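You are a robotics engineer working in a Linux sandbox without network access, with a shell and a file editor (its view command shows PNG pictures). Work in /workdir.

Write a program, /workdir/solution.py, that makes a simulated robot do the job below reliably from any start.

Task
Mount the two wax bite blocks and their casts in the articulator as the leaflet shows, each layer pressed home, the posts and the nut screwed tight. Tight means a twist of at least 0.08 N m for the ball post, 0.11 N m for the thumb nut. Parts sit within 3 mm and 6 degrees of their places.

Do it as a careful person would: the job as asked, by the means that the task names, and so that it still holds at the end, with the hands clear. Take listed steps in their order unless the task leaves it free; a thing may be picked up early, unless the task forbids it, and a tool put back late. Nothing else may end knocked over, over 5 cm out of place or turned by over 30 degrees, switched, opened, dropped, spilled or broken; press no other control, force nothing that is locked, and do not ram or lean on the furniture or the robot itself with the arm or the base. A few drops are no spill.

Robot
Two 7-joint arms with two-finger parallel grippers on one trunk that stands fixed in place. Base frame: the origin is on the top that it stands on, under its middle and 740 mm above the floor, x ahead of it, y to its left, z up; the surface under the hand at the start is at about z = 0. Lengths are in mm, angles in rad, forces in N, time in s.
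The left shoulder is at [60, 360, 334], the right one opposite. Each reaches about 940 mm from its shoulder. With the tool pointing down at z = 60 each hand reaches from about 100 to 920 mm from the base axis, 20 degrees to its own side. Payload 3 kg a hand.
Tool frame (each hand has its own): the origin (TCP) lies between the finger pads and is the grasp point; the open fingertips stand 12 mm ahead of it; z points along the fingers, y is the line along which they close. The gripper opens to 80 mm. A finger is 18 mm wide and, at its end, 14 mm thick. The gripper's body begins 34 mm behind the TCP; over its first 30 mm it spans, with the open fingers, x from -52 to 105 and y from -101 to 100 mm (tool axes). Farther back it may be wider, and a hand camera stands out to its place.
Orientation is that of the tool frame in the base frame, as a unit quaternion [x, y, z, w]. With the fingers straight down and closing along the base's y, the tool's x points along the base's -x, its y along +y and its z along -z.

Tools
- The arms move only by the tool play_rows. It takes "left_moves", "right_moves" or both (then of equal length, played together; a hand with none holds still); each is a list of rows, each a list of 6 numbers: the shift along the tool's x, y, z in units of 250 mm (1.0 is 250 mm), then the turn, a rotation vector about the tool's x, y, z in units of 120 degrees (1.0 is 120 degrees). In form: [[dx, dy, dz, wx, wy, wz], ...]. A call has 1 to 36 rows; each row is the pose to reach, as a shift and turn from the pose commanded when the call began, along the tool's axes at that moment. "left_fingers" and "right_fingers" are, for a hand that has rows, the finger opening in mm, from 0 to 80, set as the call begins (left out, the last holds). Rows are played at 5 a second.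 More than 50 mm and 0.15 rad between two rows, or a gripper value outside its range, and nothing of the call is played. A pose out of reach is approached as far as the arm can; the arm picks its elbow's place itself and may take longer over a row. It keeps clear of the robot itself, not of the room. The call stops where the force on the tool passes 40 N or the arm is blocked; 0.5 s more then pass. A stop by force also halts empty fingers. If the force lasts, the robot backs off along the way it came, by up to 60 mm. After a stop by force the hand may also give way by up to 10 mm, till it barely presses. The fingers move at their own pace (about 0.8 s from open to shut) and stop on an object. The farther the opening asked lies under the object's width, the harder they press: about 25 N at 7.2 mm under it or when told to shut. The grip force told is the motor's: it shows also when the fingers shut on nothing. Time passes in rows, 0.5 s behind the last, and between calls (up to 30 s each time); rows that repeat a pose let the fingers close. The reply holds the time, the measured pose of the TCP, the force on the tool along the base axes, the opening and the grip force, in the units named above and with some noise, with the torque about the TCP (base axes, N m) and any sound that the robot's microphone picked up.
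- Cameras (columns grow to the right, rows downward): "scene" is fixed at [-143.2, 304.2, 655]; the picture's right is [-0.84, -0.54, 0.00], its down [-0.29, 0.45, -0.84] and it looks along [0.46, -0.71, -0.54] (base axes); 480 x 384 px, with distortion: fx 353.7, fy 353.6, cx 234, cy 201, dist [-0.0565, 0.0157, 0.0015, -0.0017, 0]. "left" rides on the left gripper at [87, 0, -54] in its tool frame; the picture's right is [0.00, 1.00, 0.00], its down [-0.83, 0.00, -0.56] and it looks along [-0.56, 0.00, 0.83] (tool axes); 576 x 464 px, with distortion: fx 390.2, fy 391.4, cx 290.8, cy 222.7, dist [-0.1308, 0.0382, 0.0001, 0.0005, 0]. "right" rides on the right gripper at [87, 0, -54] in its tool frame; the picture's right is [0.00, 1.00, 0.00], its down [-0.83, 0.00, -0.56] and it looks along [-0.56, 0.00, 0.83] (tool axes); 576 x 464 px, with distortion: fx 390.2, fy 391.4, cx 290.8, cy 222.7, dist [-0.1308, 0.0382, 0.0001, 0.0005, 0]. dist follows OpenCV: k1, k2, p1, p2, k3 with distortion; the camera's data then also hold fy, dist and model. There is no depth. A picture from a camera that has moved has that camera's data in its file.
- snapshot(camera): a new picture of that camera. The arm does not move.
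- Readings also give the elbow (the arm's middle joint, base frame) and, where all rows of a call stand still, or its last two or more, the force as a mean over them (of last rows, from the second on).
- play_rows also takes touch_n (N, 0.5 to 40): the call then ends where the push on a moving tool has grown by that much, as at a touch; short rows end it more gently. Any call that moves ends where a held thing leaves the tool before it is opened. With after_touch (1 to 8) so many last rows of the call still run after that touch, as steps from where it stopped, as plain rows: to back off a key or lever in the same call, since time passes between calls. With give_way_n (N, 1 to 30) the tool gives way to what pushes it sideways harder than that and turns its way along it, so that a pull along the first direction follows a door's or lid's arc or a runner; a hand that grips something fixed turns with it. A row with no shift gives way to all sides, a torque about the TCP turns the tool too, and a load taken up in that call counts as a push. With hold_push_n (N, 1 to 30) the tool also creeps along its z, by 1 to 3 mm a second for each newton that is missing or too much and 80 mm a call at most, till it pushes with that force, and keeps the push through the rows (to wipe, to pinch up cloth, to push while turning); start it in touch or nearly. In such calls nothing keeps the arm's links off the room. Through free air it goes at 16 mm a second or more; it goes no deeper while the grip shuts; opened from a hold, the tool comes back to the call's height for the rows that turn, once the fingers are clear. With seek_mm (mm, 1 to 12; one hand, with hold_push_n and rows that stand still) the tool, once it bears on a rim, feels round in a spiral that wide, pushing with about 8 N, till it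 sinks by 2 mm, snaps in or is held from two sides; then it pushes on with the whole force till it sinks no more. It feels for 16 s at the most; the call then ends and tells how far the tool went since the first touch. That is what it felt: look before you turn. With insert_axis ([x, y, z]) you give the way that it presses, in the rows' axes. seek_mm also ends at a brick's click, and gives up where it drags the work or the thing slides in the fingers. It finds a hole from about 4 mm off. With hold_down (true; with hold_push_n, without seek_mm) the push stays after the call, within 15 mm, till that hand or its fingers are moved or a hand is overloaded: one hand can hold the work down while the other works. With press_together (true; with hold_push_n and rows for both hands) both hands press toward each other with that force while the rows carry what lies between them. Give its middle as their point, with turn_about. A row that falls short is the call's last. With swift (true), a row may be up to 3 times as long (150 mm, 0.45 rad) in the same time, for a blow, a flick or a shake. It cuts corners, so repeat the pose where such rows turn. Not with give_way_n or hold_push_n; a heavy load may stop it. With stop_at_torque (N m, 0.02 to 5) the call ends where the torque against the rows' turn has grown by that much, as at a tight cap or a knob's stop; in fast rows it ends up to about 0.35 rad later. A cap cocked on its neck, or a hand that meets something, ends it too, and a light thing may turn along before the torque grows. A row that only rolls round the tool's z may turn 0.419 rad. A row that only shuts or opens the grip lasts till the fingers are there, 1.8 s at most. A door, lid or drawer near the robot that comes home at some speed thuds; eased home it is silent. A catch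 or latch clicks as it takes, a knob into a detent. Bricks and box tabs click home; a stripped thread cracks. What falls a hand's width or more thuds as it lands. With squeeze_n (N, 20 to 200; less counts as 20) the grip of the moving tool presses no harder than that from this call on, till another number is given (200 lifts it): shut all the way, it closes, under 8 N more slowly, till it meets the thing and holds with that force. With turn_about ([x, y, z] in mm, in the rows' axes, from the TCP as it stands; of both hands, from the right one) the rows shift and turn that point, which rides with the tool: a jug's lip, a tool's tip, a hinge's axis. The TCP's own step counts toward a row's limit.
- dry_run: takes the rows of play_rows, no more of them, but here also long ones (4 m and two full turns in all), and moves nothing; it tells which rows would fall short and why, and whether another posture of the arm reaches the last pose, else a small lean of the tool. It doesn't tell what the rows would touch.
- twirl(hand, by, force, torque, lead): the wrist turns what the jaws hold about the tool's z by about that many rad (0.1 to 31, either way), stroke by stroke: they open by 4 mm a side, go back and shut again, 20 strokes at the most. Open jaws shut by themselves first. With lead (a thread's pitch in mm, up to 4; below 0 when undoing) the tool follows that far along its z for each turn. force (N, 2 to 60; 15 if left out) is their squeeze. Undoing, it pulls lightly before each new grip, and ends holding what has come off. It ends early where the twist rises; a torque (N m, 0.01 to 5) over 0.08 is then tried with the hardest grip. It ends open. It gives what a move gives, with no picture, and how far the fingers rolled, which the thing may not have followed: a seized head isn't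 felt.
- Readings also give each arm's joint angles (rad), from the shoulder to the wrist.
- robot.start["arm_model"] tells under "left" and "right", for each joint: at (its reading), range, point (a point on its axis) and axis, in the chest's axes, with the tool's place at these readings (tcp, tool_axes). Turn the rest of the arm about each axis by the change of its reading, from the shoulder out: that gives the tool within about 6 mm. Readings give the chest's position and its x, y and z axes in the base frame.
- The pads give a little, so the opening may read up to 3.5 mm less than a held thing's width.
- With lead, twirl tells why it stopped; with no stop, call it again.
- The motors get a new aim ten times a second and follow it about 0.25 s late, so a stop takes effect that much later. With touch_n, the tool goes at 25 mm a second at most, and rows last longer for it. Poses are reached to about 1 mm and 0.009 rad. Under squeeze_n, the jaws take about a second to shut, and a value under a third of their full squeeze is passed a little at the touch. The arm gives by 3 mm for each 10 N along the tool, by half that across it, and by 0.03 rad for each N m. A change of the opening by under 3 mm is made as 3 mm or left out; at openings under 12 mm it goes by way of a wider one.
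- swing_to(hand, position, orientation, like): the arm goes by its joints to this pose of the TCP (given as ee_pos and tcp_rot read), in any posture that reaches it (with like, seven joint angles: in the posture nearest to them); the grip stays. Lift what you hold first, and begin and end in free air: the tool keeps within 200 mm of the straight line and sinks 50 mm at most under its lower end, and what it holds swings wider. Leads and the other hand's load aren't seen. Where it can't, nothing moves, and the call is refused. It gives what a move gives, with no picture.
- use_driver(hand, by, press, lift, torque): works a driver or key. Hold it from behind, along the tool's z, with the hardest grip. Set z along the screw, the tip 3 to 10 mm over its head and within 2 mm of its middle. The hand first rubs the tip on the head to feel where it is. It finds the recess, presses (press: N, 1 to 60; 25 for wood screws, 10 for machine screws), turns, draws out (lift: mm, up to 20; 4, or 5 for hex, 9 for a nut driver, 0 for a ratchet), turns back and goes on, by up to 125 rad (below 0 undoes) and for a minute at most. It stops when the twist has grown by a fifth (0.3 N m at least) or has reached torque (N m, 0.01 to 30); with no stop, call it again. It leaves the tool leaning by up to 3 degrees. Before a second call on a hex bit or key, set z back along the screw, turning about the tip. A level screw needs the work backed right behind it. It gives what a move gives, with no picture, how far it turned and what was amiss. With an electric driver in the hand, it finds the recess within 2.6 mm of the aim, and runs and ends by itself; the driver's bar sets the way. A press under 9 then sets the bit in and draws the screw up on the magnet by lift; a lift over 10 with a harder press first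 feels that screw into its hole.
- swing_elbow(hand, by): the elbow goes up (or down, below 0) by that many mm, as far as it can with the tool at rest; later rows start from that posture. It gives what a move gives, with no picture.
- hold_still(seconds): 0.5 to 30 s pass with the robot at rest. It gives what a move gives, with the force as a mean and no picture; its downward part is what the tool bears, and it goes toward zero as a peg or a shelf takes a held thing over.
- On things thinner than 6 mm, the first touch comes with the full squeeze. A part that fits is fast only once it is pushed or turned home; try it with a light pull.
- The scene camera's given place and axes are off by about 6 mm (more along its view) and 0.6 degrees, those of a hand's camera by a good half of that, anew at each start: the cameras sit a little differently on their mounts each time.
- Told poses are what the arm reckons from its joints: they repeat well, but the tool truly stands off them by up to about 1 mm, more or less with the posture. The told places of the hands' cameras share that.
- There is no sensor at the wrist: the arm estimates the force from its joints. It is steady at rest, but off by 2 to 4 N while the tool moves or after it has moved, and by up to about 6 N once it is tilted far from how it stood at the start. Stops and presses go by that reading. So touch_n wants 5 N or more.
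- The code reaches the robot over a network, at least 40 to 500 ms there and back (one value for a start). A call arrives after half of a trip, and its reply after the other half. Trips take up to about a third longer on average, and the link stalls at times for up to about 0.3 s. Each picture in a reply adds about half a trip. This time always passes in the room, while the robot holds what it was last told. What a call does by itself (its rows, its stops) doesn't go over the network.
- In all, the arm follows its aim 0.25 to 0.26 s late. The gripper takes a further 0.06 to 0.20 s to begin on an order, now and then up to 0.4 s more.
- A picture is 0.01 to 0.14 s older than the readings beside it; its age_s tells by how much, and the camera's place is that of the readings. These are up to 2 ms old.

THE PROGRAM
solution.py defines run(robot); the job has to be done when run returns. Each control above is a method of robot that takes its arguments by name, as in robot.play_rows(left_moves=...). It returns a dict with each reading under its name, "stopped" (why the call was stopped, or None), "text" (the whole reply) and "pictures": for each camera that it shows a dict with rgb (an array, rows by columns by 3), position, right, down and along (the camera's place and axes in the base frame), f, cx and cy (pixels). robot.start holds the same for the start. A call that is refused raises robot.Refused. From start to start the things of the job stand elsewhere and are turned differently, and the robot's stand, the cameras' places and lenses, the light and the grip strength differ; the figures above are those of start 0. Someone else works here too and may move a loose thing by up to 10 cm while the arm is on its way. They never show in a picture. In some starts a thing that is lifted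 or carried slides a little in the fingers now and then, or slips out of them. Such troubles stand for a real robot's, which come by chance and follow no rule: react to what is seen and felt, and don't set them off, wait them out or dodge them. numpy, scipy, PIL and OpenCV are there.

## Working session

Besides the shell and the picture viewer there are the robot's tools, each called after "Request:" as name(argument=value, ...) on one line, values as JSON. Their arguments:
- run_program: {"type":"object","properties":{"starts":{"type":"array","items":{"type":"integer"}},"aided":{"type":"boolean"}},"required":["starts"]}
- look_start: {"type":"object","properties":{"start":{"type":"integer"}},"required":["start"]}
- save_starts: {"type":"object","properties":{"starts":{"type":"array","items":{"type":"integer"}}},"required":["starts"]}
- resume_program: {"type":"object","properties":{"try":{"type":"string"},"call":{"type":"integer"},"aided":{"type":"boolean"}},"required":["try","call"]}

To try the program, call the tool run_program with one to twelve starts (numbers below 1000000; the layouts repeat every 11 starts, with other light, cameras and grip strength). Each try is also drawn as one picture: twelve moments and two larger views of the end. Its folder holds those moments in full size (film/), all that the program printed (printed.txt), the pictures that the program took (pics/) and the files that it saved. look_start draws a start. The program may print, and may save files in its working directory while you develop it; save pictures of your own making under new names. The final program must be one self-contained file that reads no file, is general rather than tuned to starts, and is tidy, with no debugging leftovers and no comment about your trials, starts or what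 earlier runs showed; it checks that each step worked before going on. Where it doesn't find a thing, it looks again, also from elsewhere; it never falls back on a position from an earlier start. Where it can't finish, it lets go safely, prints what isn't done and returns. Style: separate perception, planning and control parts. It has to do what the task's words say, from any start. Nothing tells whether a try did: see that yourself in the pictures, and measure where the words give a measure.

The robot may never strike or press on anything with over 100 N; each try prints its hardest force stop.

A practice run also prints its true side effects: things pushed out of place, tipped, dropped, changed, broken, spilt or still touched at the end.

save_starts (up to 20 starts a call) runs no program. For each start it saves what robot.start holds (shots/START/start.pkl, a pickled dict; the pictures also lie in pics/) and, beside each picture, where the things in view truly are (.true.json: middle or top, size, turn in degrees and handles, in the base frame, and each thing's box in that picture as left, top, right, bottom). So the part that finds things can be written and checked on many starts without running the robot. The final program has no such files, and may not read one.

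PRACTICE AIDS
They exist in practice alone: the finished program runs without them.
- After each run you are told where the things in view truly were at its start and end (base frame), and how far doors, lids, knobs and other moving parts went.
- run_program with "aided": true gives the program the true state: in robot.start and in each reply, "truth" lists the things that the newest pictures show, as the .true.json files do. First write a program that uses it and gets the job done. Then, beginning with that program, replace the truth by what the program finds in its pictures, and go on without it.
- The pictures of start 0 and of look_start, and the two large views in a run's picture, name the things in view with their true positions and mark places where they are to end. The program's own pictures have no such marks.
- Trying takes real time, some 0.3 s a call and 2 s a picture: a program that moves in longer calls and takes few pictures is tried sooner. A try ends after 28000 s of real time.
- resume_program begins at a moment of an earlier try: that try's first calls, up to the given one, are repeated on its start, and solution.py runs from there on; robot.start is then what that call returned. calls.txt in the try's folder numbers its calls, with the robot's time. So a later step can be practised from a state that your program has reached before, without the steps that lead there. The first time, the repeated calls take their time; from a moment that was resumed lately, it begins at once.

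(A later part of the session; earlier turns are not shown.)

```bash
cd /workdir; cat src/10_geometry.py src/25_parts.py src/40_planning.py
```

```text
import contextlib
import functools
import itertools
import re
from dataclasses import dataclass, field, replace

import cv2
import numpy as np
from scipy.interpolate import CubicSpline
from scipy.ndimage import gaussian_filter1d, maximum_filter1d
from scipy.spatial.distance import cdist
from scipy.spatial.transform import Rotation


# ----------------------------------------------------------------------------------------------
# Geometry. Poses are 4 x 4 matrices, lengths are in mm, angles in degrees unless said otherwise.
# ----------------------------------------------------------------------------------------------

def pose_of(position=(0, 0, 0), rotation=None):
    pose = np.eye(4)
    pose[:3, 3] = position
    if rotation is not None:
        pose[:3, :3] = rotation
    return pose


def shift(x=0.0, y=0.0, z=0.0):
    return pose_of((x, y, z))


NOWHERE = shift(1e4)


def spin(vector):
    """Rotation matrix of a rotation vector in rad."""
    return cv2.Rodrigues(np.asarray(vector, float))[0]


def spin_of(rotation):
    return Rotation.from_matrix(rotation[:3, :3]).as_rotvec()


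def turn(axis, degrees):
    return pose_of(rotation=spin(np.eye(3)["xyz".index(axis)] * np.radians(degrees)))


def inverse(pose):
    return pose_of(-pose[:3, :3].T @ pose[:3, 3], pose[:3, :3].T)


def rigid(pose):
    """The pose without the rounding errors that products of matrices gather."""
    return pose_of(pose[:3, 3], spin(spin_of(pose)))


def apply(pose, points):
    return np.asarray(points, float) @ pose[:3, :3].T + pose[:3, 3]


def yaw_of(pose):
    return np.degrees(np.arctan2(pose[1, 0] - pose[0, 1], pose[0, 0] + pose[1, 1]))


def lean_of(pose):
    return np.degrees(np.arccos(np.clip(pose[2, 2], -1, 1)))


def level(pose):
    return pose_of(pose[:3, 3]) @ turn("z", yaw_of(pose))


def at_height(pose, z):
    return pose_of((pose[0, 3], pose[1, 3], z), pose[:3, :3])


def above(pose, height):
    return shift(z=height) @ pose


def wrap(degrees):
    return (degrees + 180) % 360 - 180


def unit(vectors):
    return vectors / np.maximum(np.linalg.norm(vectors, axis=-1, keepdims=True), 1e-9)


def distance(a, b):
    return float(np.linalg.norm(a[:3, 3] - b[:3, 3]))


def angle(a, b):
    return float(np.degrees(np.linalg.norm(spin_of(inverse(a) @ b))))


def between(a, b, share):
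    rotation = a[:3, :3] @ spin(spin_of(inverse(a) @ b) * share)
    return pose_of(a[:3, 3] + share * (b[:3, 3] - a[:3, 3]), rotation)


class Mesh:
    """Closed shells, each lofted through rings of equally many points."""

    CREASE = np.cos(np.radians(55))

    def __init__(self, *lofts):
        self.lofts = [np.asarray(loft, float) for loft in lofts]
        points, faces, count = [], [], 0
        for loft in self.lofts:
            shell_points, shell_faces = self._shell(loft)
            points.append(shell_points)
            faces.append(shell_faces + count)
            count += len(shell_points)
        self.points, self.faces = np.vstack(points), np.vstack(faces)
        a, b, c = self.points[self.faces].transpose(1, 0, 2)
        self.normals = unit(np.cross(b - a, c - a))
        sides = np.sort(self.faces[:, [0, 1, 1, 2, 2, 0]].reshape(-1, 2), axis=1)
        order = np.lexsort(sides.T)
        self.edges, self.edge_faces = sides[order[::2]], (order // 3).reshape(-1, 2)
        first, second = self.normals[self.edge_faces].transpose(1, 0, 2)
        self.creases = (first * second).sum(1) < self.CREASE

    @staticmethod
    def _shell(loft):
        rings, size = loft.shape[:2]
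        points = np.vstack([loft.reshape(-1, 3), loft[0].mean(0), loft[-1].mean(0)])
        here, beside = np.arange(size), (np.arange(size) + 1) % size
        last, hub = (rings - 1) * size, np.full(size, rings * size)
        faces = [np.c_[beside, here, hub], np.c_[last + here, last + beside, hub + 1]]
        for start in range(0, last, size):
            faces += [np.c_[here, beside, beside + size] + start, np.c_[here, beside + size, here + size] + start]
        faces = np.vstack(faces)
        return points, faces if np.linalg.det(points[faces]).sum() > 0 else faces[:, ::-1]


def mirrored(half):
    """Outline from its half at x >= 0."""
    half = np.asarray(half, float)
    return np.vstack([half, (half[half[:, 0] > 0] * (-1, 1))[::-1]])


def rounded(outline, radius):
    """Outline with its corners replaced by curves that begin so far from them."""
    back, ahead = (unit(np.roll(outline, step, 0) - outline) * radius for step in (1, -1))
    curves = [outline + back * (1 - s) ** 2 + ahead * s ** 2 for s in (0, 0.33, 0.67, 1)]
    return np.stack(curves, 1).reshape(-1, 2)


def prism(outline, levels):
    """Loft of an outline through (scale, height) levels."""
    return [np.c_[outline * scale, np.full(len(outline), z)] for scale, z in levels]


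def slab(outline, bottom, top, hub):
    """Loft of a flat plate whose outline is star-shaped about the hub."""
    return np.array(prism(outline - hub, [(1e-3, bottom), (1, bottom), (1, top), (1e-3, top)])) + (*hub, 0)


def lathe(profile, x=0.0, y=0.0, sides=20):
    """Loft of a (radius, height) profile about an upright axis."""
    angles = np.arange(sides) * 2 * np.pi / sides
    circle = np.c_[np.cos(angles), np.sin(angles)] * 2 / (1 + np.cos(np.pi / sides))
    return np.array(prism(circle, profile)) + (x, y, 0)


def block(x, y, z):
    return prism(np.array([(x[0], y[0]), (x[1], y[0]), (x[1], y[1]), (x[0], y[1])]), [(1, z[0]), (1, z[1])])


def sweep(half_arch, section, end=1.0, stations=21, swell=0.0):
    """Loft of an (outward, height) section along an arch; swell moves its outer half out at each station."""
    half = np.asarray(half_arch, float)
    curve = CubicSpline(np.linspace(-1, 1, 2 * len(half) - 1), np.vstack([(half[:0:-1] * (-1, 1)), half]))
    along = np.linspace(-end, end, stations)
    outward = unit(curve(along, 1)[:, ::-1] * (1, -1))
    offset, height = np.asarray(section, float).T
    offset = offset + np.outer(np.broadcast_to(swell, stations), offset > 0)
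    plan = curve(along)[:, None] + outward[:, None] * offset[..., None]
    return np.dstack([plan, np.tile(height, (stations, 1))])


@functools.cache
def surface_balls(mesh):
    """Small balls spread over the surface of a mesh, its corners included."""
    shares = np.array([(a, b, 16 - a - b) for a in range(17) for b in range(17 - a)]) / 16
    points = (shares @ mesh.points[mesh.faces]).reshape(-1, 3)
    points = points[np.argsort(-np.linalg.norm(points - points.mean(0), axis=1))]
    points = points[np.unique(np.floor(points / 8), axis=0, return_index=True)[1]]
    return np.c_[points, np.full(len(points), 0.5)]


def placed_balls(mesh, pose):
    balls = surface_balls(mesh)
    return np.c_[apply(pose, balls[:, :3]), balls[:, 3]]


def joined(groups):
    return np.vstack([np.zeros((0, 4)), *groups])


# ----------------------------------------------------------------------------------------------
# The leaflet: what goes where, and where each part may be held
# ----------------------------------------------------------------------------------------------

@dataclass(frozen=True)
class Grip:
    """Where the pads meet a part: their middle (x, y), the height of their tips, and the turns about the
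    part's z at which they may close (0 closes along y). A rough grip serves to carry but not to mount."""
    point: tuple
    turns: tuple
    width: float
    opening: float
    cost: float = 0.0
    rough: bool = False
    aside: float = 0.0

    def pose(self, yaw, tilt, roll=0.0):
        """The tool in the part's frame; a positive tilt raises the camera's side of the hand."""
        reach = 9 * (np.cos(np.radians(tilt)) + abs(np.sin(np.radians(tilt))))
        middle = shift(*self.point) @ turn("z", yaw) @ shift(self.aside * np.sign(tilt), 0, reach)
        return middle @ turn("x", roll) @ turn("y", tilt) @ DOWN @ shift(z=-PAD_CENTRE)


def both_sides(point, yaw, *rest):
    """A grip and its mirror image."""
    return tuple(Grip((side * point[0], *point[1:]), (side * yaw, side * yaw + 180), *rest) for side in (1, -1))


@dataclass(frozen=True, eq=False)
class Part:
    """The seat is the part's pose in the base's frame; from lead_in above it on, the part may meet what guides it,
    and it goes down with the given force. The push is where the fingertips can press on it. A part either snaps
    home, or is screwed down its thread's length up to a torque, or just rests."""
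    name: str
    kind: str
    seat: np.ndarray
    grips: tuple
    push: Grip = None
    snaps: bool = True
    thread: float = 0.0
    torque: float = 0.0
    lead_in: float = 6.0
    force: float = 20.0
    squeeze: float = 200.0
    rolls: tuple = (0,)

    @property
    def mesh(self):
        return MESHES[self.kind]

    @property
    def round(self):
        return self.kind in ROUND


ROUND = ("post", "incisal table", "thumb nut", "incisal pin")
ACROSS, ALONG, ALL_ROUND = (90, 270), (0, 180), tuple(range(0, 360, 10))
PLATE_GRIPS = (Grip((0, 0, 4), ACROSS, 69.7, 80, 0.2), Grip((0, 0, 4), ALONG, 57.6, 70),
               *both_sides((0, 0, 4), 35, 68.5, 80, 1.0), *both_sides((0, 0, 4), 60, 72, 80, 1.0),
               Grip((0, 0, 4), ACROSS, 69.7, 80, 0.9, aside=7), Grip((0, 0, 4), ALONG, 57.6, 70, 0.7, aside=7))
BASE = Part("articulator base", "base", np.eye(4), (Grip((0, -46, 3.5), ACROSS, 71, 80),))
RACK = Part("post holder", "rack", np.eye(4), ())
LEAFLET = (
    Part("white-topped plate", "white plate", shift(z=13), PLATE_GRIPS,
         Grip((0, 0, 20), ACROSS, 0, 14)),
    Part("horseshoe cast", "horseshoe cast", shift(z=33), (Grip((0, 6, 5), ACROSS, 70, 80),),
         Grip((0, 0, 27), ACROSS, 0, 28)),
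    Part("horseshoe bite block", "horseshoe block", shift(0, -7.8, 54.0), both_sides((20.8, 12, 10), 75, 10, 24),
         Grip((0, 5, 20.5), ACROSS, 0, 26)),
    Part("palate bite block", "palate block", shift(0, -7.8, 74.0),
         (Grip((0, 10, 4), ACROSS, 62, 74), Grip((0, 1, 4), ALONG, 51, 66, 0.5),
          Grip((0, 17, 7), ACROSS, 63, 76, 0.7, True), *both_sides((5.9, 8.5, 4), 124, 65, 78, 1.0, True)),
         Grip((0, 5, 20.3), ACROSS, 0, 26), squeeze=20),
    Part("keyed cast", "keyed cast", shift(z=87.3),
         (Grip((0, 7, 8), ACROSS, 66, 78), Grip((0, -1, 8), ALONG, 58.5, 72), *both_sides((1.5, 4.5, 8), 125, 68, 80, 1.0)),
         Grip((0, 0, 21.3), ACROSS, 0, 14)),
    Part("blue-topped plate", "blue plate", shift(z=108.5), PLATE_GRIPS,
         Grip((0, 0, 20.2), ACROSS, 0, 42)),
    *(Part(f"{name} ball post", "post", shift(*stud, 13), (Grip((0, 0, 79), ALL_ROUND, 18, 36),),
           snaps=False, thread=3, torque=0.125, lead_in=10, force=5) for name, stud in zip(("first", "second"), STUDS)),
    Part("incisal table", "incisal table", shift(*PEG, 13),
         (Grip((0, 0, 3), ALL_ROUND, 31.5, 44), Grip((0, 0, 3), ALL_ROUND, 31.5, 44, 0.3, aside=4)),
         Grip((0, 0, 13), ALL_ROUND, 0, 0), force=28),
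    Part("top arm", "top arm", shift(z=119.5), (Grip((0, 24, 10.5), ACROSS, 32, 48),),
         snaps=False, lead_in=17.5, force=6, rolls=(0, -7, 7)),
    Part("thumb nut", "thumb nut", shift(z=136.5), (Grip((0, 0, 4), ALL_ROUND, 26, 40),),
         snaps=False, thread=5.5, torque=0.165, lead_in=10, force=5),
    Part("incisal pin", "incisal pin", shift(*PEG, 26), (Grip((0, 0, 114), ALL_ROUND, 14, 34),),
         snaps=False, lead_in=111, force=4),
)
TABLE, TOP_ARM, NUT, PIN = LEAFLET[-4:]
RACK_HOLES = {"post": (-55, 0, 55), "incisal pin": (-55, 55)}
KEY_MARKS = {"white plate": Mesh(*keys(20)), "blue plate": Mesh(*keys(20.2, [(0, 18)]))}


def without(things, part):
    return {other: pose for other, pose in things.items() if other is not part}


def seat_of(part, things):
    return things[BASE] @ part.seat


def on_articulator(part, things):
    return distance(things[part], seat_of(part, things)) < 14


def off_seat(part, things):
    return inverse(seat_of(part, things)) @ things[part]


def seated(part, things, rise=0.0):
    """Whether the part is in its place, or no more than so much above it."""
    off = off_seat(part, things)
    return (np.hypot(*off[:2, 3]) < 2.5 and -3 < off[2, 3] < 2.5 + rise and lean_of(off) < 4
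            and (part.round or abs(yaw_of(off)) < 4))


def before(part):
    """The base and what stands on it when it is the part's turn."""
    return [BASE, *LEAFLET[:LEAFLET.index(part)]] if part in LEAFLET else [BASE]


def assembled(part, things):
    """The things as they will stand when it is the part's turn."""
    return {**things, **{other: seat_of(other, things) for other in before(part)}}


class Setback(Exception):
    """A step did not go as planned."""


class Blocked(Setback):
    """An arm cannot get to a pose."""


class NotFound(Setback):
    """The pictures do not show a thing."""


# ----------------------------------------------------------------------------------------------
# Planning: postures, clearance, routes and the choice of a grip
# ----------------------------------------------------------------------------------------------

TIGHT, ROOMY, HOVER = 3.0, 24.0, 50.0


class Chain:
    """Kinematics of one arm. The methods work on many postures at once."""

    SWIVELS = (0.0, 0.5, -0.5, 1.0, -1.0)

    def __init__(self, start, side):
        model = start["arm_model"][side]
        chest = pose_of(start["chest position"], np.array(start["chest axes"]).T)
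        self.rest, self.limits = np.array(model["at"]), np.array(model["range"])
        self.points, self.axes = apply(chest, model["point"]), unit(np.array(model["axis"]) @ chest[:3, :3].T)
        self.tool = chest @ pose_of(model["tcp"], Rotation.from_matrix(np.array(model["tool_axes"]).T).as_matrix())
        self.shoulder = self.points[1]
        ahead = self.forward([0, 0, 0, 2, 0, 1.1, 0])[0][0, :3, 3] - self.shoulder
        self.facing = np.arctan2(ahead[1], ahead[0])

    def forward(self, joints):
        """Tool poses, and a point on and the direction of each joint's axis."""
        change = np.atleast_2d(joints) - self.rest
        frame, points, axes = np.tile(np.eye(4), (len(change), 1, 1)), [], []
        for point, axis, angles in zip(self.points, self.axes, change.T):
            points.append(frame[:, :3, :3] @ point + frame[:, :3, 3])
            axes.append(frame[:, :3, :3] @ axis)
            link = np.tile(np.eye(4), (len(change), 1, 1))
            link[:, :3, :3] = Rotation.from_rotvec(np.outer(angles, axis)).as_matrix()
            link[:, :3, 3] = point - link[:, :3, :3] @ point
            frame = frame @ link
        return frame @ self.tool, np.stack(points, 1), np.stack(axes, 1)

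    def solve(self, tools, joints):
        """Postures near the given ones, with the third joint kept, and the strain of each (infinite if unsolved)."""
        tools, joints = np.reshape(tools, (-1, 4, 4)), np.array(joints, float, ndmin=2)
        low, high = self.limits[:, 0] + 0.02, self.limits[:, 1] - 0.02
        for _ in range(22):
            reached, points, axes = self.forward(joints)
< truncated lines 382-485 >
...r]), self.tall), ball_gap(lower[-4:], self.columns), lower[:, 2].min() - 50)

    def carry_gap(self, tool, opening, load):
        """The room round hand and load; load is None or (mesh, its pose in the tool)."""
        shapes = [(gripper_boxes(opening), tool)]
        if load:
            shapes.append((np.array([(load[0].points.min(0), load[0].points.max(0))]), tool @ load[1]))
        return min(min(lowest(*shape), box_gap(*shape, self.room), box_gap(*shape, self.body)) for shape in shapes)

    def way_gap(self, joints, opening, load):
        return min(self.arm_gap(joints) + 4, self.carry_gap(self.chain.forward(joints)[0][0], opening, load))

    def stances(self, tools, opening, rise):
        """Cost (infinite if impossible) of working at each tool pose, and the posture so much above it."""
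        tools, gaps = np.reshape(tools, (-1, 4, 4)), []
        for tool in tools:
            gap = self.hand_gap(tool, opening)
            for z in np.linspace(rise, 0, 2 + int(rise / 40), endpoint=False) if gap > TIGHT else ():
                gap = min(gap, self.hand_gap(shift(z=z) @ tool, opening))
            gaps.append(gap)
        gaps, costs, joints = np.array(gaps), np.full(len(tools), np.inf), np.zeros((len(tools), 7))
        clear = gaps > TIGHT
        if clear.any():
            joints[clear], costs[clear] = self.chain.postures(*(shift(z=z) @ tools[clear] for z in (rise, rise / 2, 0)))
            reached = np.flatnonzero(np.isfinite(costs))
            for index, low in zip(reached, self.chain.solve(tools[reached], joints[reached])[0] if len(reached) else ()):
                gaps[index] = min(gaps[index], self.arm_gap(joints[index]), self.arm_gap(low))
        return costs + crowding(gaps), joints

    def way_up(self, joints, height, opening, load):
        """A posture with room round the tool, at this height or above, that is reached in a straight line; or None."""
        tool = self.chain.forward(joints)[0][0]
        least = min(self.way_gap(joints, opening, load) - 2, 10)
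        top = at_height(tool, height) if tool[2, 3] < height - 10 else tool
        offsets = [(0, 0), *(reach * spin((0, 0, np.radians(yaw)))[:2, 0] for reach in (25, 60, 120) for yaw in range(0, 360, 45))]
        offsets.sort(key=lambda offset: np.hypot(*offset) / 12 - self.carry_gap(shift(*offset) @ top, opening, load))
        for offset in offsets:
            end = shift(*offset) @ top
            tools = [between(tool, end, share) for share in np.linspace(0, 1, int(distance(tool, end) / 15) + 2)[1:]]
            found, strain = self.chain.solve(tools, np.tile(joints, (len(tools), 1)))
            if np.isfinite(strain).all() and all(self.way_gap(posture, opening, load) > least for posture in found):
                return found[-1]
        return None

    def route(self, start, goal, opening, load=None):
        """Two postures: rise from the start to the first, swing to the second and sink to the goal. None if there is no way."""
        best, room = None, 12.0
        for height in (0, 110, 150, 200, 260, 330, 420):
            ends = [self.way_up(joints, height, opening, load) for joints in (start, goal)]
            if ends[0] is not None and ends[1] is not None:
                steps = np.linspace(*ends, int(np.abs(ends[1] - ends[0]).max() / 0.04) + 3)
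                gap = min(self.way_gap(joints, opening, load) for joints in steps)
                if gap > room:
                    best, room = ends, gap
            if room > ROOMY - 3:
                break
        return best


@dataclass(frozen=True)
class Hold:
    """One way for one hand to hold a part."""
    side: str
    grip: Grip
    yaw: float
    tilt: float
    roll: float = 0.0

    @property
    def pose(self):
        return self.grip.pose(self.yaw, self.tilt, self.roll)

    @property
    def cost(self):
        return self.grip.cost + abs(self.tilt) / 50 + abs(self.roll) / 5


@dataclass
class Move:
    """Take a part in one hold and bring it to the goal in the other; they differ in yaw only for round parts."""
    part: Part
    cost: float = np.inf
    take: Hold = None
    put: Hold = None
    goal: np.ndarray = None


def cheapest(part, moves):
    return min(moves, key=lambda move: move.cost, default=Move(part))


class Planner:
    """Chooses holds, resting places and a place for the base. Things are given as {part: pose}."""

    TILTS = (0, -7, -14, -20, -26, 10, 18, 26, 33, 40, 47)
    EASY = 4.0

    def __init__(self, chains, bench):
        self.chains, self.bench, self.banned = chains, bench, set()
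        self.parks = {side: chain.postures(shift(280, chain.shoulder[1], 700) @ DOWN)[0][0] for side, chain in chains.items()}

    def space(self, side, things, friends=()):
        """The space of one arm while the other is parked."""
        other = next(name for name in self.chains if name != side)
        return Space(self.chains[side], self.chains[other], self.parks[other], self.bench.fixtures, things, friends)

    @contextlib.contextmanager
    def trying(self, part, hold):
        """If the arm turns out to be blocked in this hold, neither it nor one much like it is chosen again."""
        try:
            yield
        except Blocked:
            self.banned |= {(part, replace(hold, yaw=(hold.yaw + step) % 360)) for step in (-10, 0, 10)}
            raise

    def holds(self, part, grips, rolls=(0,)):
        holds = (Hold(side, grip, yaw % 360, tilt, roll) for side in self.chains for grip in grips for yaw in grip.turns
                 for tilt in self.TILTS for roll in rolls if not (grip.aside and abs(tilt) < 18))
        return [hold for hold in holds if (part, hold) not in self.banned]

    def rate(self, holds, pose, things, friends, rise):
        """Costs of those holds that are possible on a part at this pose."""
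        costs, spaces = {}, {side: self.space(side, things, friends) for side in {hold.side for hold in holds}}
        for (side, grip), group in itertools.groupby(holds, lambda hold: (hold.side, hold.grip)):
            group = list(group)
            found = spaces[side].stances([pose @ hold.pose for hold in group], grip.opening, rise)[0]
            costs.update({hold: cost for hold, cost in zip(group, found) if np.isfinite(cost)})
        return costs

    def takes(self, part, things, holds=None):
        holds = holds or self.holds(part, part.grips, part.rolls)
        friends = [part, *(before(part) if on_articulator(part, things) else ())]
        costs = self.rate(holds, things[part], things, friends, lift_height(part, things))
        return {hold: cost + hold.cost for hold, cost in costs.items()}

    def puts(self, part, things):
        """Costs of the holds with which the part can be brought to its seat."""
        holds = self.holds(part, [grip for grip in part.grips if not grip.rough])
        return self.rate(holds, seat_of(part, things), without(things, part), before(part), approach_height(part))

    def turning(self, part, things):
        """The easiest upright hold on a screw that stands on its stud, and the stroke for which there is room; or None."""
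        holds = [hold for hold in self.holds(part, part.grips) if not hold.tilt]
        costs = self.rate(holds, seat_of(part, things), without(things, part), before(part), HOVER)
        strokes = {(hold, stroke): 60 / stroke + max(costs.get(replace(hold, yaw=(hold.yaw - step) % 360), np.inf)
                                                     for step in range(0, stroke + 1, 10))
                   for hold in costs for stroke in (30, 60, 90)}
        return min((way for way in strokes if np.isfinite(strokes[way])), key=strokes.get, default=None)

    def push(self, part, things):
        """The easiest way to set the fingertips on top of a layer, or None."""
        friends = [BASE, *(other for other in LEAFLET if on_articulator(other, things))]
        costs = self.rate(self.holds(part, [part.push]), things[part], things, friends, HOVER)
        return min(costs, key=lambda hold: costs[hold] + hold.cost, default=None)

    @staticmethod
    def pair(part, takes, puts, goal):
        """The cheapest move that these takes and puts allow."""
        def key(hold):
            return replace(hold, yaw=0) if part.round else hold
        best = {key(hold): hold for hold in sorted(puts, key=puts.get, reverse=True)}
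        return cheapest(part, (Move(part, cost + puts[best[key(hold)]], hold, best[key(hold)], goal)
                               for hold, cost in takes.items() if key(hold) in best))

    def relay(self, part, things, later, fits=lambda spot: True):
        """A move to a fitting spot from where the part is easy to mount when the things stand as they will later."""
        takes, puts, best = self.takes(part, things), self.puts(part, later), Move(part)
        if not takes or not puts or part.kind in RACK_HOLES:
            return best
        onwards = {hold: cost + hold.cost for hold, cost in puts.items()}
        firsts, seconds = varied(takes, 5 if part.round else 10), varied(onwards, 5 if part.round else 40)
        least = min(takes.values()) + min(onwards.values())
        if part.round:
            firsts, seconds = ([replace(hold, yaw=(hold.yaw + step) % 360) for hold in holds for step in range(0, 360, 60)]
                               for holds in (firsts, seconds))
        for tried, spot in enumerate(filter(fits, self.bench.free_spots(part, things, later))):
            move = self.pair(part, takes, self.rate(firsts, spot, {**things, part: spot}, [part], HOVER), spot)
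            if move.cost < best.cost:
                onward = self.pair(part, self.takes(part, {**later, part: spot}, seconds), puts, spot)
                best = cheapest(part, [best, replace(move, cost=move.cost + onward.cost)])
            if best.cost < least + 0.5 + tried / 8:
                break
        return best

    def unblock(self, part, things, worth):
        """A move that takes a loose neighbour out of the hand's way to the part, if all that costs less than worth."""
        loose = [other for other in LEAFLET[LEAFLET.index(part) + 1:] if other.kind not in RACK_HOLES]

        def clear(hold, other, pose):
            return box_gap(gripper_boxes(hold.grip.opening), things[part] @ hold.pose, placed_balls(other.mesh, pose)) > 12

        takes = self.takes(part, {thing: pose for thing, pose in things.items() if thing not in loose})
        ways = [(cost + 2 * len(blockers), hold, blockers) for hold, cost in takes.items()
                for blockers in [[other for other in loose if not clear(hold, other, things[other])]] if blockers]
        for cost, hold, blockers in sorted(ways, key=lambda way: way[0])[:5]:
            for other in blockers if cost < worth else ():
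                move = self.relay(other, things, assembled(other, things), functools.partial(clear, hold, other))
                if move.cost < worth + self.EASY:
                    return move
        return Move(part)

    def set_free(self, part, things):
        """A move that takes away a later part which mounting this one would shut in."""
        after = {**things, part: seat_of(part, things)}
        for other in LEAFLET[LEAFLET.index(part) + 1:]:
            if other.round or distance(things[other], things[BASE]) > 200:
                continue
            then = min(self.takes(other, after).values(), default=np.inf)
            if then > self.EASY - 1 and min(self.takes(other, things).values(), default=np.inf) < then - 1:
                move = self.relay(other, things, assembled(other, things))
                if move.take:
                    return move
        return Move(part)

    def towards_mounting(self, part, things):
        """The next move: of the part to its seat, or of any part to a spot where that makes things easier."""
        early = self.set_free(part, things)
        if early.take:
            return early
        takes = self.takes(part, things)
        move = self.pair(part, takes, self.puts(part, things), seat_of(part, things))
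        if move.cost > self.EASY:
            clearing = self.unblock(part, things, min(takes.values(), default=np.inf) - 0.5)
            if clearing.take:
                return clearing
            detour = self.relay(part, things, things)
            move = detour if detour.cost + 1.0 < move.cost else move
        return move

    def screwing_strain(self, bases):
        """For each pose of the base, how hard it is to hold its screws from straight above."""
        tools = np.array([[[base @ part.seat @ part.grips[0].pose(yaw, 0) for yaw in ALONG]
                           for part in LEAFLET if part.torque] for base in bases])
        strains = [chain.postures(above(tools, HOVER), tools)[1].reshape(tools.shape[:3]) for chain in self.chains.values()]
        return np.min(strains, (0, 3)).sum(1)

    def towards_room(self, things):
        """If the base stands too near an arm for screwing: a drag of it, or a move of what lies in the way of that."""
        base = things[BASE]
        if self.screwing_strain([base])[0] < 2:
            return Move(BASE)
        goals = [base @ shift(x, y) @ turn("z", yaw) for x in range(-30, 31, 10) for y in range(40, 141, 20) for yaw in (-10, 0, 10)]
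        others = {part: placed_balls(part.mesh, pose) for part, pose in without(things, BASE).items()}
        fixtures, ways = self.bench.fixtures[np.linalg.norm(self.bench.fixtures[:, :3] - base[:3, 3], axis=1) < 330], []
        for goal, strain in zip(goals, self.screwing_strain(goals)):
            swept = joined(placed_balls(BASE.mesh, between(base, goal, share))[::3] for share in (0.25, 0.5, 0.75, 1))
            if np.isfinite(strain) and ball_gap(swept, fixtures) > 50:
                gaps = {part: ball_gap(swept, balls) for part, balls in others.items()}
                tight = sum(2.0 if gap < 10 else float(crowding(gap)) for gap in gaps.values())
                ways.append((strain + tight + distance(base, goal) / 200, goal, [part for part in gaps if gaps[part] < 10]))
        for _, goal, blockers in sorted(ways, key=lambda way: way[0])[:8]:
            moved = {**things, BASE: goal}
            move = (self.relay(blockers[0], things, assembled(blockers[0], moved)) if blockers else
                    self.pair(BASE, self.takes(BASE, things), self.takes(BASE, moved), goal))
            if move.take:
                return move
        return Move(BASE)


def varied(costs, count):
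    """The cheapest holds, one of each hand, grip, direction and kind of tilt."""
    best = {(hold.side, hold.grip, hold.yaw // 45, round(hold.tilt / 22)): hold for hold in sorted(costs, key=costs.get, reverse=True)}
    return sorted(best.values(), key=costs.get)[:count]


def approach_height(part):
    """From how high above its seat a part has to come straight down."""
    return part.lead_in + 30


def lift_height(part, things):
    return approach_height(part) if on_articulator(part, things) else HOVER
```

```bash
cd /workdir; sed -n 40,150p src/40_planning.py
```

```text
        tools, joints = np.reshape(tools, (-1, 4, 4)), np.array(joints, float, ndmin=2)
        low, high = self.limits[:, 0] + 0.02, self.limits[:, 1] - 0.02
        for _ in range(22):
            reached, points, axes = self.forward(joints)
            twist = Rotation.from_matrix(tools[:, :3, :3] @ reached[:, :3, :3].transpose(0, 2, 1)).as_rotvec()
            error = np.c_[(tools - reached)[:, :3, 3] / 300, twist]
            if np.abs(error).max() < 1e-4:
                break
            slopes = np.dstack([np.cross(axes, reached[:, None, :3, 3] - points) / 300, axes])
            slopes[:, 2] = 0
            normal = slopes.transpose(0, 2, 1) @ slopes + 1e-3 * np.eye(6)
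            step = (slopes @ np.linalg.solve(normal, error[..., None]))[..., 0]
            joints = np.clip(joints + step / np.maximum(1, 2.5 * np.abs(step).max(1, keepdims=True)), low, high)
        return joints, np.where(np.abs(error).max(1) < 1e-3, self.strain(joints), np.inf)

    def strain(self, joints):
        """Cost of being near a joint's limit, near full stretch or twisted."""
        slack = np.minimum(joints - self.limits[:, 0], self.limits[:, 1] - joints)
        slack[:, 3] = np.minimum(slack[:, 3], (joints[:, 3] - 0.5) / 2)
        cramp = np.maximum(0, 1 - slack / (0.3, 0.3, 0.3, 0.2, 0.3, 0.3, 0.4))
        return 3 * (cramp ** 2).sum(1) + np.abs(joints[:, 2]) + 0.2 * np.abs(joints[:, 4])

    def postures(self, *stages):
        """For each tool pose of the first stage, the easiest posture from which the later stages are in reach."""
        stages = [np.repeat(np.reshape(stage, (-1, 4, 4)), len(self.SWIVELS), 0) for stage in stages]
        tools = stages[0]
        wrists = tools[:, :3, 3] - 200 * tools[:, :3, 2] - self.shoulder
        joints = np.tile([0, 0, 0, 2.2, 0, 0.95, 0], (len(tools), 1))
        joints[:, 2] = np.tile(self.SWIVELS, len(tools) // len(self.SWIVELS))
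        joints[:, 0] = (np.arctan2(wrists[:, 1], wrists[:, 0]) - self.facing) * np.sign(self.axes[0, 2]) - joints[:, 2]
        guess, _, axes = self.forward(joints)
        roll = np.arctan2((np.cross(guess[:, :3, 1], tools[:, :3, 1]) * axes[:, 6]).sum(1),
                          (guess[:, :3, 1] * tools[:, :3, 1]).sum(1))
        middle = self.limits[6].mean()
        joints[:, 6] = middle + np.radians(wrap(np.degrees(roll - middle)))
        joints, strain = self.solve(tools, joints)
        later = joints.copy()
        for stage in stages[1:]:
            fit = np.isfinite(strain)
            if fit.any():
                later[fit], more = self.solve(stage[fit], later[fit])
                strain[fit] = np.maximum(strain[fit], more)
        strain = strain.reshape(-1, len(self.SWIVELS))
        best = strain.argmin(1) + np.arange(len(strain)) * len(self.SWIVELS)
        return joints[best], strain.min(1)

    def column(self):
        """Balls (x, y, z, radius) that fill the room which the robot keeps free round this arm's pedestal."""
        return np.c_[np.linspace(self.shoulder * (1, 1, 0), self.shoulder, 12), np.full(12, 101)]

    def links(self, joints):
        """Balls that fill the shoulder and upper arm, and balls that fill the forearm and, last, the wrist."""
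        tool, (_, shoulder, bend, elbow, _, wrist, hand), axes = (item[0] for item in self.forward(joints))
        upper = np.vstack([np.linspace(shoulder - 60 * axes[1], shoulder + 60 * axes[1], 3), np.linspace(shoulder, bend, 6)])
        lower = np.vstack([np.linspace(elbow, wrist, 7), wrist + 65 * axes[5], hand - 85 * tool[:3, 2], hand - 125 * tool[:3, 2]])
        return np.c_[upper, np.full(len(upper), 60)], np.c_[lower, np.full(len(lower), 50)]

    def bulk(self, joints):
        """Balls that fill the whole arm with its hand, and a margin."""
        hand = apply(self.forward(joints)[0][0], [(0, -70, -70), (0, 70, -70), (70, 0, -70), (0, 0, -25)])
        return joined([*self.links(joints), np.c_[hand, np.full(len(hand), 50)]]) + (0, 0, 0, 20)


def box_gap(boxes, pose, balls):
    """Smallest distance, up to ROOMY, between (low, high) boxes in a frame and (x, y, z, radius) balls."""
    local, reach = apply(inverse(pose), balls[:, :3]), balls[:, 3:] + ROOMY
    near = ((local > boxes[:, 0].min(0) - reach) & (local < boxes[:, 1].max(0) + reach)).all(1)
    beyond = np.maximum(boxes[:, 0] - local[near, None], local[near, None] - boxes[:, 1])
    gaps = np.linalg.norm(np.maximum(beyond, 0), axis=2) + np.minimum(beyond.max(2), 0)
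    return float((gaps - balls[near, 3:]).min(initial=ROOMY))


def ball_gap(first, second):
    return float((cdist(first[:, :3], second[:, :3]) - first[:, 3:] - second[:, 3]).min(initial=np.inf))


def lowest(boxes, pose):
    return float((boxes * pose[2, :3]).min(1).sum(1).min() + pose[2, 3])


def crowding(gap):
    return np.where(gap > TIGHT, 5 * np.maximum(0, 1 - gap / ROOMY) ** 2, np.inf)


class Space:
    """What one arm has to keep clear of. Friends are things whose place is well known and that the fingers may touch."""

    def __init__(self, chain, partner, partner_joints, fixtures, things, friends=()):
        self.chain = chain
        balls = {part: placed_balls(part.mesh, pose) for part, pose in things.items()}
        self.friends = joined(balls[part] for part in balls if part in friends)
        self.strangers = joined([fixtures, *(balls[part] for part in balls if part not in friends)])
        self.room = joined([self.friends, self.strangers])
        self.columns = joined([chain.column(), partner.column()])
        self.body = joined([self.columns, partner.bulk(partner_joints)])
        self.tall = joined([self.room[self.room[:, 2] + self.room[:, 3] > 50], partner.bulk(partner_joints)])

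    def body_gap(self, tool):
        return min(box_gap(PALM_BOXES, tool, self.body), box_gap(CAMERA_BOXES, tool, self.body) + 9)

    def hand_gap(self, tool, opening):
        known = min(lowest(HAND_BOXES, tool), box_gap(HAND_BOXES, tool, self.friends), self.body_gap(tool))
        return min(max(known, 2 * known - TIGHT), box_gap(HAND_BOXES, tool, self.strangers),
                   2 * box_gap(finger_boxes(opening), tool, self.strangers))

    def arm_gap(self, joints):
        upper, lower = self.chain.links(joints)
        return min(ball_gap(np.vstack([upper, lower]), self.tall), ball_gap(lower[-4:], self.columns), lower[:, 2].min() - 50)

    def carry_gap(self, tool, opening, load):
        """The room round hand and load; load is None or (mesh, its pose in the tool)."""
```

```bash
cd /workdir; cat src/50_control.py src/60_job.py
```

```text
# ----------------------------------------------------------------------------------------------
# Control of one arm
# ----------------------------------------------------------------------------------------------

PITCH = 1.0


class Arm:
    def __init__(self, robot, side, sounds):
        self.robot, self.side, self.sounds = robot, side, sounds
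        self.chain = Chain(robot.start, side)
        self.correction, self.mat = np.eye(4), None
        self.note(robot.start)

    def note(self, reply):
        side = self.side
        self.pose = pose_of(reply[f"{side}_ee_pos"], Rotation.from_quat(reply[f"{side}_tcp_rot"]).as_matrix())
        self.joints = np.array(reply[f"{side}_joint angles"])
        self.force, self.torque = np.array(reply[f"{side}_ft_force"]), np.array(reply[f"{side}_torque"])
        self.opening, self.gripping = reply[f"{side}_width"], reply[f"{side}_grasp_force"] > 5
        self.stopped = reply.get("stopped")
        self.listen(reply)

    def listen(self, reply):
        self.sounds += re.findall(r"snap|pop|crack|thud", " ".join(re.findall(r"heard:.*", reply["text"])))
        return reply

    def look(self):
        picture = self.listen(self.robot.snapshot(camera=self.side))["pictures"][self.side]
        return View(picture, self.correction, self.opening)

    def rows(self, targets, pace, spin_pace):
        """Rows that lead through the targets in steps of at most pace mm and spin_pace degrees."""
        poses = [self.pose]
        for target in targets:
            start = poses[-1]
            count = int(np.ceil(max(distance(start, target) / pace, angle(start, target) / spin_pace, 1e-6)))
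            poses += [between(start, target, (index + 1) / count) for index in range(count)]
        steps = [inverse(self.pose) @ pose for pose in poses[1:]]
        return [[*map(float, step[:3, 3] / 250), *map(float, spin_of(step) / np.radians(120))] for step in steps]

    def play(self, rows, fingers=None, **options):
        options[f"{self.side}_moves"] = rows
        if fingers is not None:
            options[f"{self.side}_fingers"] = float(fingers)
        self.note(self.robot.play_rows(**options))

    def can_reach(self, *targets):
        reply = self.listen(self.robot.dry_run(**{f"{self.side}_moves": self.rows(targets, 1000, 80)}))
        return "fall short" not in reply["text"]

    def glide(self, *targets, pace=20.0, spin_pace=7.0, rest=1, **options):
        """Move in straight lines; returns whether the arm ran to the end without a stop."""
        rows = self.rows(targets, pace, spin_pace)
        if len(rows) + rest > 36:
            return self.glide(*targets, pace=pace * 1.15, spin_pace=min(spin_pace * 1.15, 8.4), rest=rest, **options)
        self.play(rows + rows[-1:] * rest, **options)
        return not self.stopped

    def arrive(self, target, **options):
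        """Move through free air and make sure that the tool is there."""
        self.glide(target, rest=2, **options)
        if not self.stopped and (distance(self.pose, target) > 0.3 or angle(self.pose, target) > 0.25):
            self.glide(target, rest=2)
        if self.stopped or distance(self.pose, target) > 2 or angle(self.pose, target) > 1.5:
            raise Setback(f"the {self.side} hand did not get where it should ({self.stopped or 'out of reach'})")

    def set_fingers(self, opening, **options):
        self.play([[0.0] * 6] * 4, opening, **options)

    def swing(self, joints):
        """Go by the joints; where the robot refuses that, lead the tool along the same way."""
        tools = self.chain.forward(np.linspace(self.joints, joints, 9)[1:])[0]
        try:
            self.note(self.robot.swing_to(hand=self.side, position=tools[-1, :3, 3].tolist(), like=joints.tolist(),
                                          orientation=Rotation.from_matrix(tools[-1, :3, :3]).as_quat().tolist()))
        except self.robot.Refused:
            if not self.can_reach(*tools):
                raise Blocked(f"the {self.side} arm cannot get there") from None
            for pair in tools.reshape(-1, 2, 4, 4):
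                if not self.glide(*pair):
                    break
        if self.stopped or distance(self.pose, tools[-1]) > 10:
            raise Setback(f"the {self.side} arm was stopped on its way")

    def creep(self, *targets, touch=9.0):
        """Move at a pace at which a touch does no harm; returns whether nothing was touched."""
        return self.glide(*targets, pace=5.0, spin_pace=4.0, rest=2, touch_n=touch)

    def open_to(self, opening):
        for _ in range(3):
            if abs(self.opening - opening) > 2:
                self.set_fingers(opening)

    def grasp(self, squeeze):
        """Shut the fingers and wait until they stand still."""
        for _ in range(4):
            before = self.opening
            self.set_fingers(0, squeeze_n=squeeze)
            if abs(self.opening - before) < 0.4:
                break

    def press(self, limit, floor, step=1.2):
        """Push down step by step, giving way sideways, until the load reaches the limit, the tool is down at the
        floor or something is heard. Returns the load."""
        unloaded, drift, load, heard = self.force, np.zeros(2), np.zeros(3), len(self.sounds)
        for _ in range(30):
            aside = np.zeros(2)
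            if load[2] > 3.5:
                drift += 0.05 * load[:2]
                aside = np.clip(drift + 0.1 * load[:2], -1, 1)
            self.glide(shift(*aside, -step) @ self.pose, rest=2)
            load = self.force - unloaded
            if self.stopped or load[2] >= limit or self.pose[2, 3] < floor or self.sounds[heard:]:
                break
        return load

    def twirl(self, degrees, squeeze, torque):
        """One screwing stroke, which ends with the fingers open; returns whether the torque was reached."""
        self.note(self.robot.twirl(hand=self.side, by=float(np.radians(degrees)), force=squeeze, torque=torque, lead=PITCH))
        return "torque asked" in (self.stopped or "")

    def ease(self, load):
        """Take a load off the tool."""
        self.glide(shift(*load / 3.3) @ self.pose, pace=2.0)


# ----------------------------------------------------------------------------------------------
# Handling: both arms, moving about and moving parts
# ----------------------------------------------------------------------------------------------

@dataclass
class Load:
    """A part in a hand, with its pose in the tool frame and the hold and pose in which it was taken."""
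    arm: Arm
    part: Part
    in_hand: np.ndarray
    hold: Hold
    origin: np.ndarray

    @property
    def pose(self):
        return self.arm.pose @ self.in_hand

    def tool_for(self, goal, hold):
        """The tool pose that brings the part to the goal; a round part may turn so that the hand stays as planned."""
        yaw = yaw_of(hold.pose @ self.in_hand) if self.part.round else 0
        return goal @ turn("z", yaw) @ inverse(self.in_hand)


class Hands:
    def __init__(self, robot):
        self.sounds = []
        self.arms = {side: Arm(robot, side, self.sounds) for side in ("left", "right")}
        self.bench = Bench(joined(arm.chain.column() for arm in self.arms.values()))
        self.planner = Planner({side: arm.chain for side, arm in self.arms.items()}, self.bench)
        self.things = self.bench.things
        self.load = None

    # Getting about

    def swing(self, arm, joints):
        if np.abs(arm.joints - joints).max() < 0.05:
            return
        load = self.load if self.load and self.load.arm is arm else None
        space = self.planner.space(arm.side, without(self.things, load and load.part))
        way = space.route(arm.joints, joints, arm.opening, load and (load.part.mesh, load.in_hand))
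        if way is None:
            raise Blocked(f"there is no free way for the {arm.side} arm")
        risen, _, goal = arm.chain.forward([*way, joints])[0]
        if distance(arm.pose, risen) > 5 and not arm.glide(risen, pace=15):
            raise Setback(f"the {arm.side} hand was stopped as it rose")
        arm.swing(way[1])
        if distance(arm.pose, goal) > 5:
            roomy = space.way_gap(joints, arm.opening, None) > 15
            if not (arm.glide(goal, pace=15) if roomy else arm.creep(goal)):
                raise Setback(f"the {arm.side} hand was stopped as it sank")

    def park(self, arm):
        self.swing(arm, self.planner.parks[arm.side])

    def hover(self, arm, tool, height):
        """Bring the tool over a pose, in a posture from which it can go straight down."""
        self.park(next(other for other in self.arms.values() if other is not arm))
        joints, strain = arm.chain.postures(*(above(tool, z) for z in (height, height / 2, 0)))
        if not np.isfinite(strain[0]):
            raise Blocked(f"the {arm.side} arm does not reach")
        self.swing(arm, joints[0])
        self.check_load()
        if not arm.can_reach(tool):
            raise Blocked(f"the {arm.side} arm cannot go down there")

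    def approach(self, part, hold):
        """Bring the open hand over a part and return the arm with its picture."""
        arm = self.arms[hold.side]
        arm.open_to(hold.grip.opening)
        with self.planner.trying(part, hold):
            self.hover(arm, self.things[part] @ hold.pose, HOVER)
        return arm, arm.look()

    # Looking round

    def get_ready(self):
        """Park the arms and find out how their cameras sit."""
        for arm in sorted(self.arms.values(), key=lambda arm: -arm.pose[0, 3]):
            arm.glide(at_height(arm.pose, max(arm.pose[2, 3], 380)))
            arm.swing(self.planner.parks[arm.side])
        for arm in self.arms.values():
            fits = []
            while len(fits) < 3 and not any(fit.support > 0.5 for fit in fits):
                if fits:
                    arm.glide(shift(60, 0, -40) @ arm.pose @ turn("z", 25))
                views = []
                for opening in (20, 50, 80):
                    arm.open_to(opening)
                    views.append(arm.look())
                fits.append(camera_correction(views))
            arm.correction = best_fit(fits).pose

    def overview(self, x, offset):
        """Pictures from straight above along the bench; each arm takes those of its side."""
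        shots = []
        for side, ys in (("left", (80, 320, 560)), ("right", (-160, -400, -640))):
            arm, views = self.arms[side], []
            self.park(self.arms["right" if side == "left" else "left"])
            arm.open_to(80)
            for y in ys:
                camera = pose_of((x, y + offset, 450), [[0, 1, 0], [1, 0, 0], [0, 0, -1]])
                joints, strain = arm.chain.postures(camera @ inverse(CAMERA_MOUNT))
                if np.isfinite(strain[0]):
                    with contextlib.suppress(Blocked):
                        self.swing(arm, joints[0])
                        views.append(arm.look())
            if views and arm.mat is None:
                arm.mat = mat_hue(views)
            shots += [(view, arm.mat) for view in views]
        return Overview(shots)

    def survey(self, mounted):
        """Find everything anew; if something is missing, look again from elsewhere."""
        for station in ((330, 0), (400, 120)):
            with contextlib.suppress(NotFound):
                return self.bench.survey(self.overview(*station), mounted)
        self.bench.survey(self.overview(260, -60), mounted)

    # Taking and setting down

    def check_load(self):
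        if self.load and self.load.arm.opening < 4:
            part, self.load = self.load.part, None
            raise Setback(f"the {part.name} slipped out of the fingers")

    def take(self, part, hold):
        arm, view = self.approach(part, hold)
        seen = self.bench.locate(view, part)
        with self.planner.trying(part, hold):
            if not arm.creep(above(seen @ hold.pose, 30), seen @ hold.pose):
                raise Blocked(f"the hand touched something on its way down to the {part.name}")
        arm.grasp(part.squeeze)
        if abs(arm.opening - hold.grip.width) > 5:
            raise Setback(f"the fingers did not close on the {part.name} as they should")
        self.load = Load(arm, part, inverse(arm.pose) @ seen, hold, seen)
        return arm

    def pick_up(self, part, hold):
        arm, height = self.take(part, hold), lift_height(part, self.things)
        if not arm.creep(shift(*height * self.load.origin[:3, 2]) @ arm.pose, touch=20):
            raise Setback(f"the {part.name} was held back as it was lifted")
        self.check_load()

    def look_at_load(self):
        load = self.load
        self.check_load()
        view = load.arm.look()
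        load.in_hand = measure_held(view, load.part, load.in_hand)
        self.things[load.part] = load.pose
        return view

    def let_go(self):
        load, self.load = self.load, None
        self.things[load.part] = load.pose
        self.back_off(load.arm, load.hold.grip.opening)

    @staticmethod
    def back_off(arm, opening):
        arm.open_to(opening)
        arm.creep(above(arm.pose, HOVER), touch=20)

    def set_down(self, spot, hold):
        load, arm = self.load, self.load.arm
        self.hover(arm, spot @ hold.pose, HOVER)
        self.look_at_load()
        tool = load.tool_for(spot, hold)
        if not arm.creep(above(tool, 4)):
            raise Setback(f"the spot for the {load.part.name} is not free")
        arm.ease(arm.press(5, tool[2, 3] - 4))
        self.let_go()
        self.things[load.part] = at_height(level(self.things[load.part]), spot[2, 3])

    def relocate(self, move):
        """Carry a loose part to another spot; the base, which is heavy, is only raised a little and dragged."""
        if move.part is not BASE:
            self.pick_up(move.part, move.take)
            with self.planner.trying(move.part, move.put):
                return self.set_down(move.goal, move.put)
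        arm = self.take(BASE, move.take)
        goal = self.load.tool_for(at_height(move.goal, self.load.origin[2, 3]), move.put)
        arm.glide(above(arm.pose, 1.5), above(goal, 1.5), goal, pace=4, spin_pace=2)
        self.let_go()
        self.bench.locate(arm.look(), BASE)

    def come_clear(self):
        """After a setback: put back what is held, and lift the hands off the work."""
        load = self.load
        if load and load.part is not BASE:
            with contextlib.suppress(Setback):
                load.arm.creep(above(load.arm.pose, load.part.lead_in + 10), touch=20)
                self.set_down(level(load.origin), load.hold)
        if self.load:
            self.load.arm.creep(at_height(self.load.arm.pose, self.load.hold.pose[2, 3]), touch=6)
            self.let_go()
        for arm in self.arms.values():
            if arm.pose[2, 3] < 200:
                self.back_off(arm, min(80, arm.opening + 8 * arm.gripping))


# ----------------------------------------------------------------------------------------------
# The job
# ----------------------------------------------------------------------------------------------

class Job(Hands):
    ATTEMPTS = 8

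    def __init__(self, robot):
        super().__init__(robot)
        self.mounted, self.written_off = [], 0

    def run(self):
        try:
            self.get_ready()
            self.survey([])
            self.persist(self.make_room)
            for part in LEAFLET:
                self.persist(self.mount, part)
                self.mounted.append(part)
            print("The articulator is assembled.")
        except Setback as setback:
            print(f"Stopped: {setback}. Not done: {', '.join(part.name for part in LEAFLET[len(self.mounted):])}.")
        for arm in self.arms.values():
            with contextlib.suppress(Setback):
                self.park(arm)

    def persist(self, step, *arguments):
        """Do a step; after a setback come clear, look at everything anew and try again."""
        for attempts_left in reversed(range(self.ATTEMPTS)):
            try:
                return step(*arguments)
            except Setback as setback:
                self.come_clear()
                if not attempts_left:
                    raise
                print(f"Trying again: {setback}.")
                self.survey(self.mounted)

    def make_room(self):
        for _ in range(4):
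            move = self.planner.towards_room(self.things)
            if not move.take:
                break
            self.relocate(move)

    def mount(self, part):
        if not seated(part, self.things, part.thread + 2):
            self.put_on(self.bring(part))
            if not seated(part, self.things, part.thread + 2):
                raise Setback(f"the {part.name} did not land on its seat")
        if part.thread:
            self.tighten(part)
        self.press_layers(part)
        if not seated(part, self.things):
            raise Setback(f"the {part.name} is not down on its seat")

    def loose_layers(self, part):
        """How many of the push fits up to this part have not been heard to snap home, or have popped out since."""
        fits = sum(other.snaps for other in (*self.mounted, part))
        return fits - self.sounds.count("snap") + self.sounds.count("pop") - self.written_off

    def press_layers(self, part):
        """Press on the newest push fit, or on top of the stack, until all of them are home."""
        top = next(other for other in (part, *self.mounted[::-1]) if other.snaps and (other is part or other is not TABLE))
        for force in (29, 36):
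            if self.loose_layers(part) > 0:
                self.push_home(top, force)
        if self.loose_layers(part) > 0:
            print(f"A layer under the {top.name} was pressed hard, but was not heard to snap home.")
        self.written_off += self.loose_layers(part)

    def bring(self, part):
        """Take the part and hold it over its seat; returns the hold for putting it on."""
        for _ in range(6):
            move = self.planner.towards_mounting(part, self.things)
            if not move.take:
                break
            if move.part is part and distance(move.goal, seat_of(part, self.things)) < 1:
                self.pick_up(part, move.take)
                with self.planner.trying(part, move.put):
                    self.hover(self.load.arm, move.goal @ move.put.pose, approach_height(part))
                return move.put
            self.relocate(move)
        self.planner.banned.clear()
        raise Setback(f"there is no room to take the {part.name} and put it on")

    def aim(self, hold):
        """Hold the load just over its seat, measure both in one picture, and return the tool pose for the seat."""
        load, part = self.load, self.load.part
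        if not load.arm.creep(above(load.tool_for(seat_of(part, self.things), hold), part.lead_in + 8)):
            raise Setback(f"the {part.name} touched something on its way")
        view = self.look_at_load()
        self.bench.locate_articulator(view, part)
        seat = seat_of(part, self.things)
        if part is PIN:
            seat[:2, 3] = apply(self.bench.locate(view, TOP_ARM, (1, 1, 0.1, 0.1, 0.1, 1)), (*PEG, 17))[:2]
        return load.tool_for(seat, hold)

    def lower(self, tool):
        """Bring the load down, feeling its way where it enters and where it lands; returns how high it stayed."""
        arm, part, floor = self.load.arm, self.load.part, tool[2, 3]
        arm.arrive(above(tool, part.lead_in + 5), pace=5)
        arm.creep(above(tool, part.lead_in), touch=6)
        for _ in range(4):
            last = arm.pose[2, 3] < floor + 14
            load = arm.press(part.force, floor - 3 if last else arm.pose[2, 3] - 9)
            if last or load[2] >= part.force:
                break
            if not arm.glide(at_height(arm.pose, floor + 4), pace=2.5, touch_n=7):
                arm.glide(above(arm.pose, 3), rest=2)
        height = arm.pose[2, 3] - floor
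        arm.ease(load)
        return height

    def put_on(self, hold):
        arm, part = self.load.arm, self.load.part
        for _ in range(3):
            height = self.lower(self.aim(hold))
            self.check_load()
            if height < part.thread + 4 or (part.snaps and self.loose_layers(part) <= 0):
                self.let_go()
                return self.bench.inspect(arm.look(), part)
            arm.creep(above(arm.pose, part.lead_in + 8 - height), touch=20)
        raise Setback(f"the {part.name} does not go down onto its seat")

    def push_home(self, part, force):
        hold = self.planner.push(part, self.things)
        if hold is None:
            raise Setback(f"there is no room to press on the {part.name}")
        arm, view = self.approach(part, hold)
        self.bench.inspect(view, part)
        tool = seat_of(part, self.things) @ level(off_seat(part, self.things)) @ hold.pose
        arm.creep(above(tool, 6))
        arm.press(force, tool[2, 3] - 10, step=1.5)
        arm.creep(above(tool, HOVER), touch=20)
        self.bench.inspect(arm.look(), part)

    def tighten(self, part):
        """Screw a part down its stud, stroke by stroke, until it takes the torque."""
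        way = self.planner.turning(part, self.things)
        if way is None:
            raise Setback(f"there is no room to turn the {part.name}")
        hold, stroke = way
        height = np.clip(off_seat(part, self.things)[2, 3], 0, part.thread)
        self.things[part] = above(seat_of(part, self.things), height)
        arm, view = self.approach(part, hold)
        axis = self.bench.inspect(view, part) @ shift(z=hold.pose[2, 3])
        tool = seat_of(part, self.things) @ hold.pose
        tool[:2, 3] = axis[:2, 3]
        arm.creep(above(tool, height))
        for turned in range(0, int(360 * (part.thread / PITCH + 3)), stroke):
            arm.glide(above(tool, max(0, height - turned * PITCH / 360)), spin_pace=8.4, rest=2)
            if arm.twirl(stroke, 20, part.torque):
                self.back_off(arm, hold.grip.opening)
                return self.bench.inspect(arm.look(), part)
        raise Setback(f"the {part.name} does not get tight")


def run(robot):
    Job(robot).run()
```

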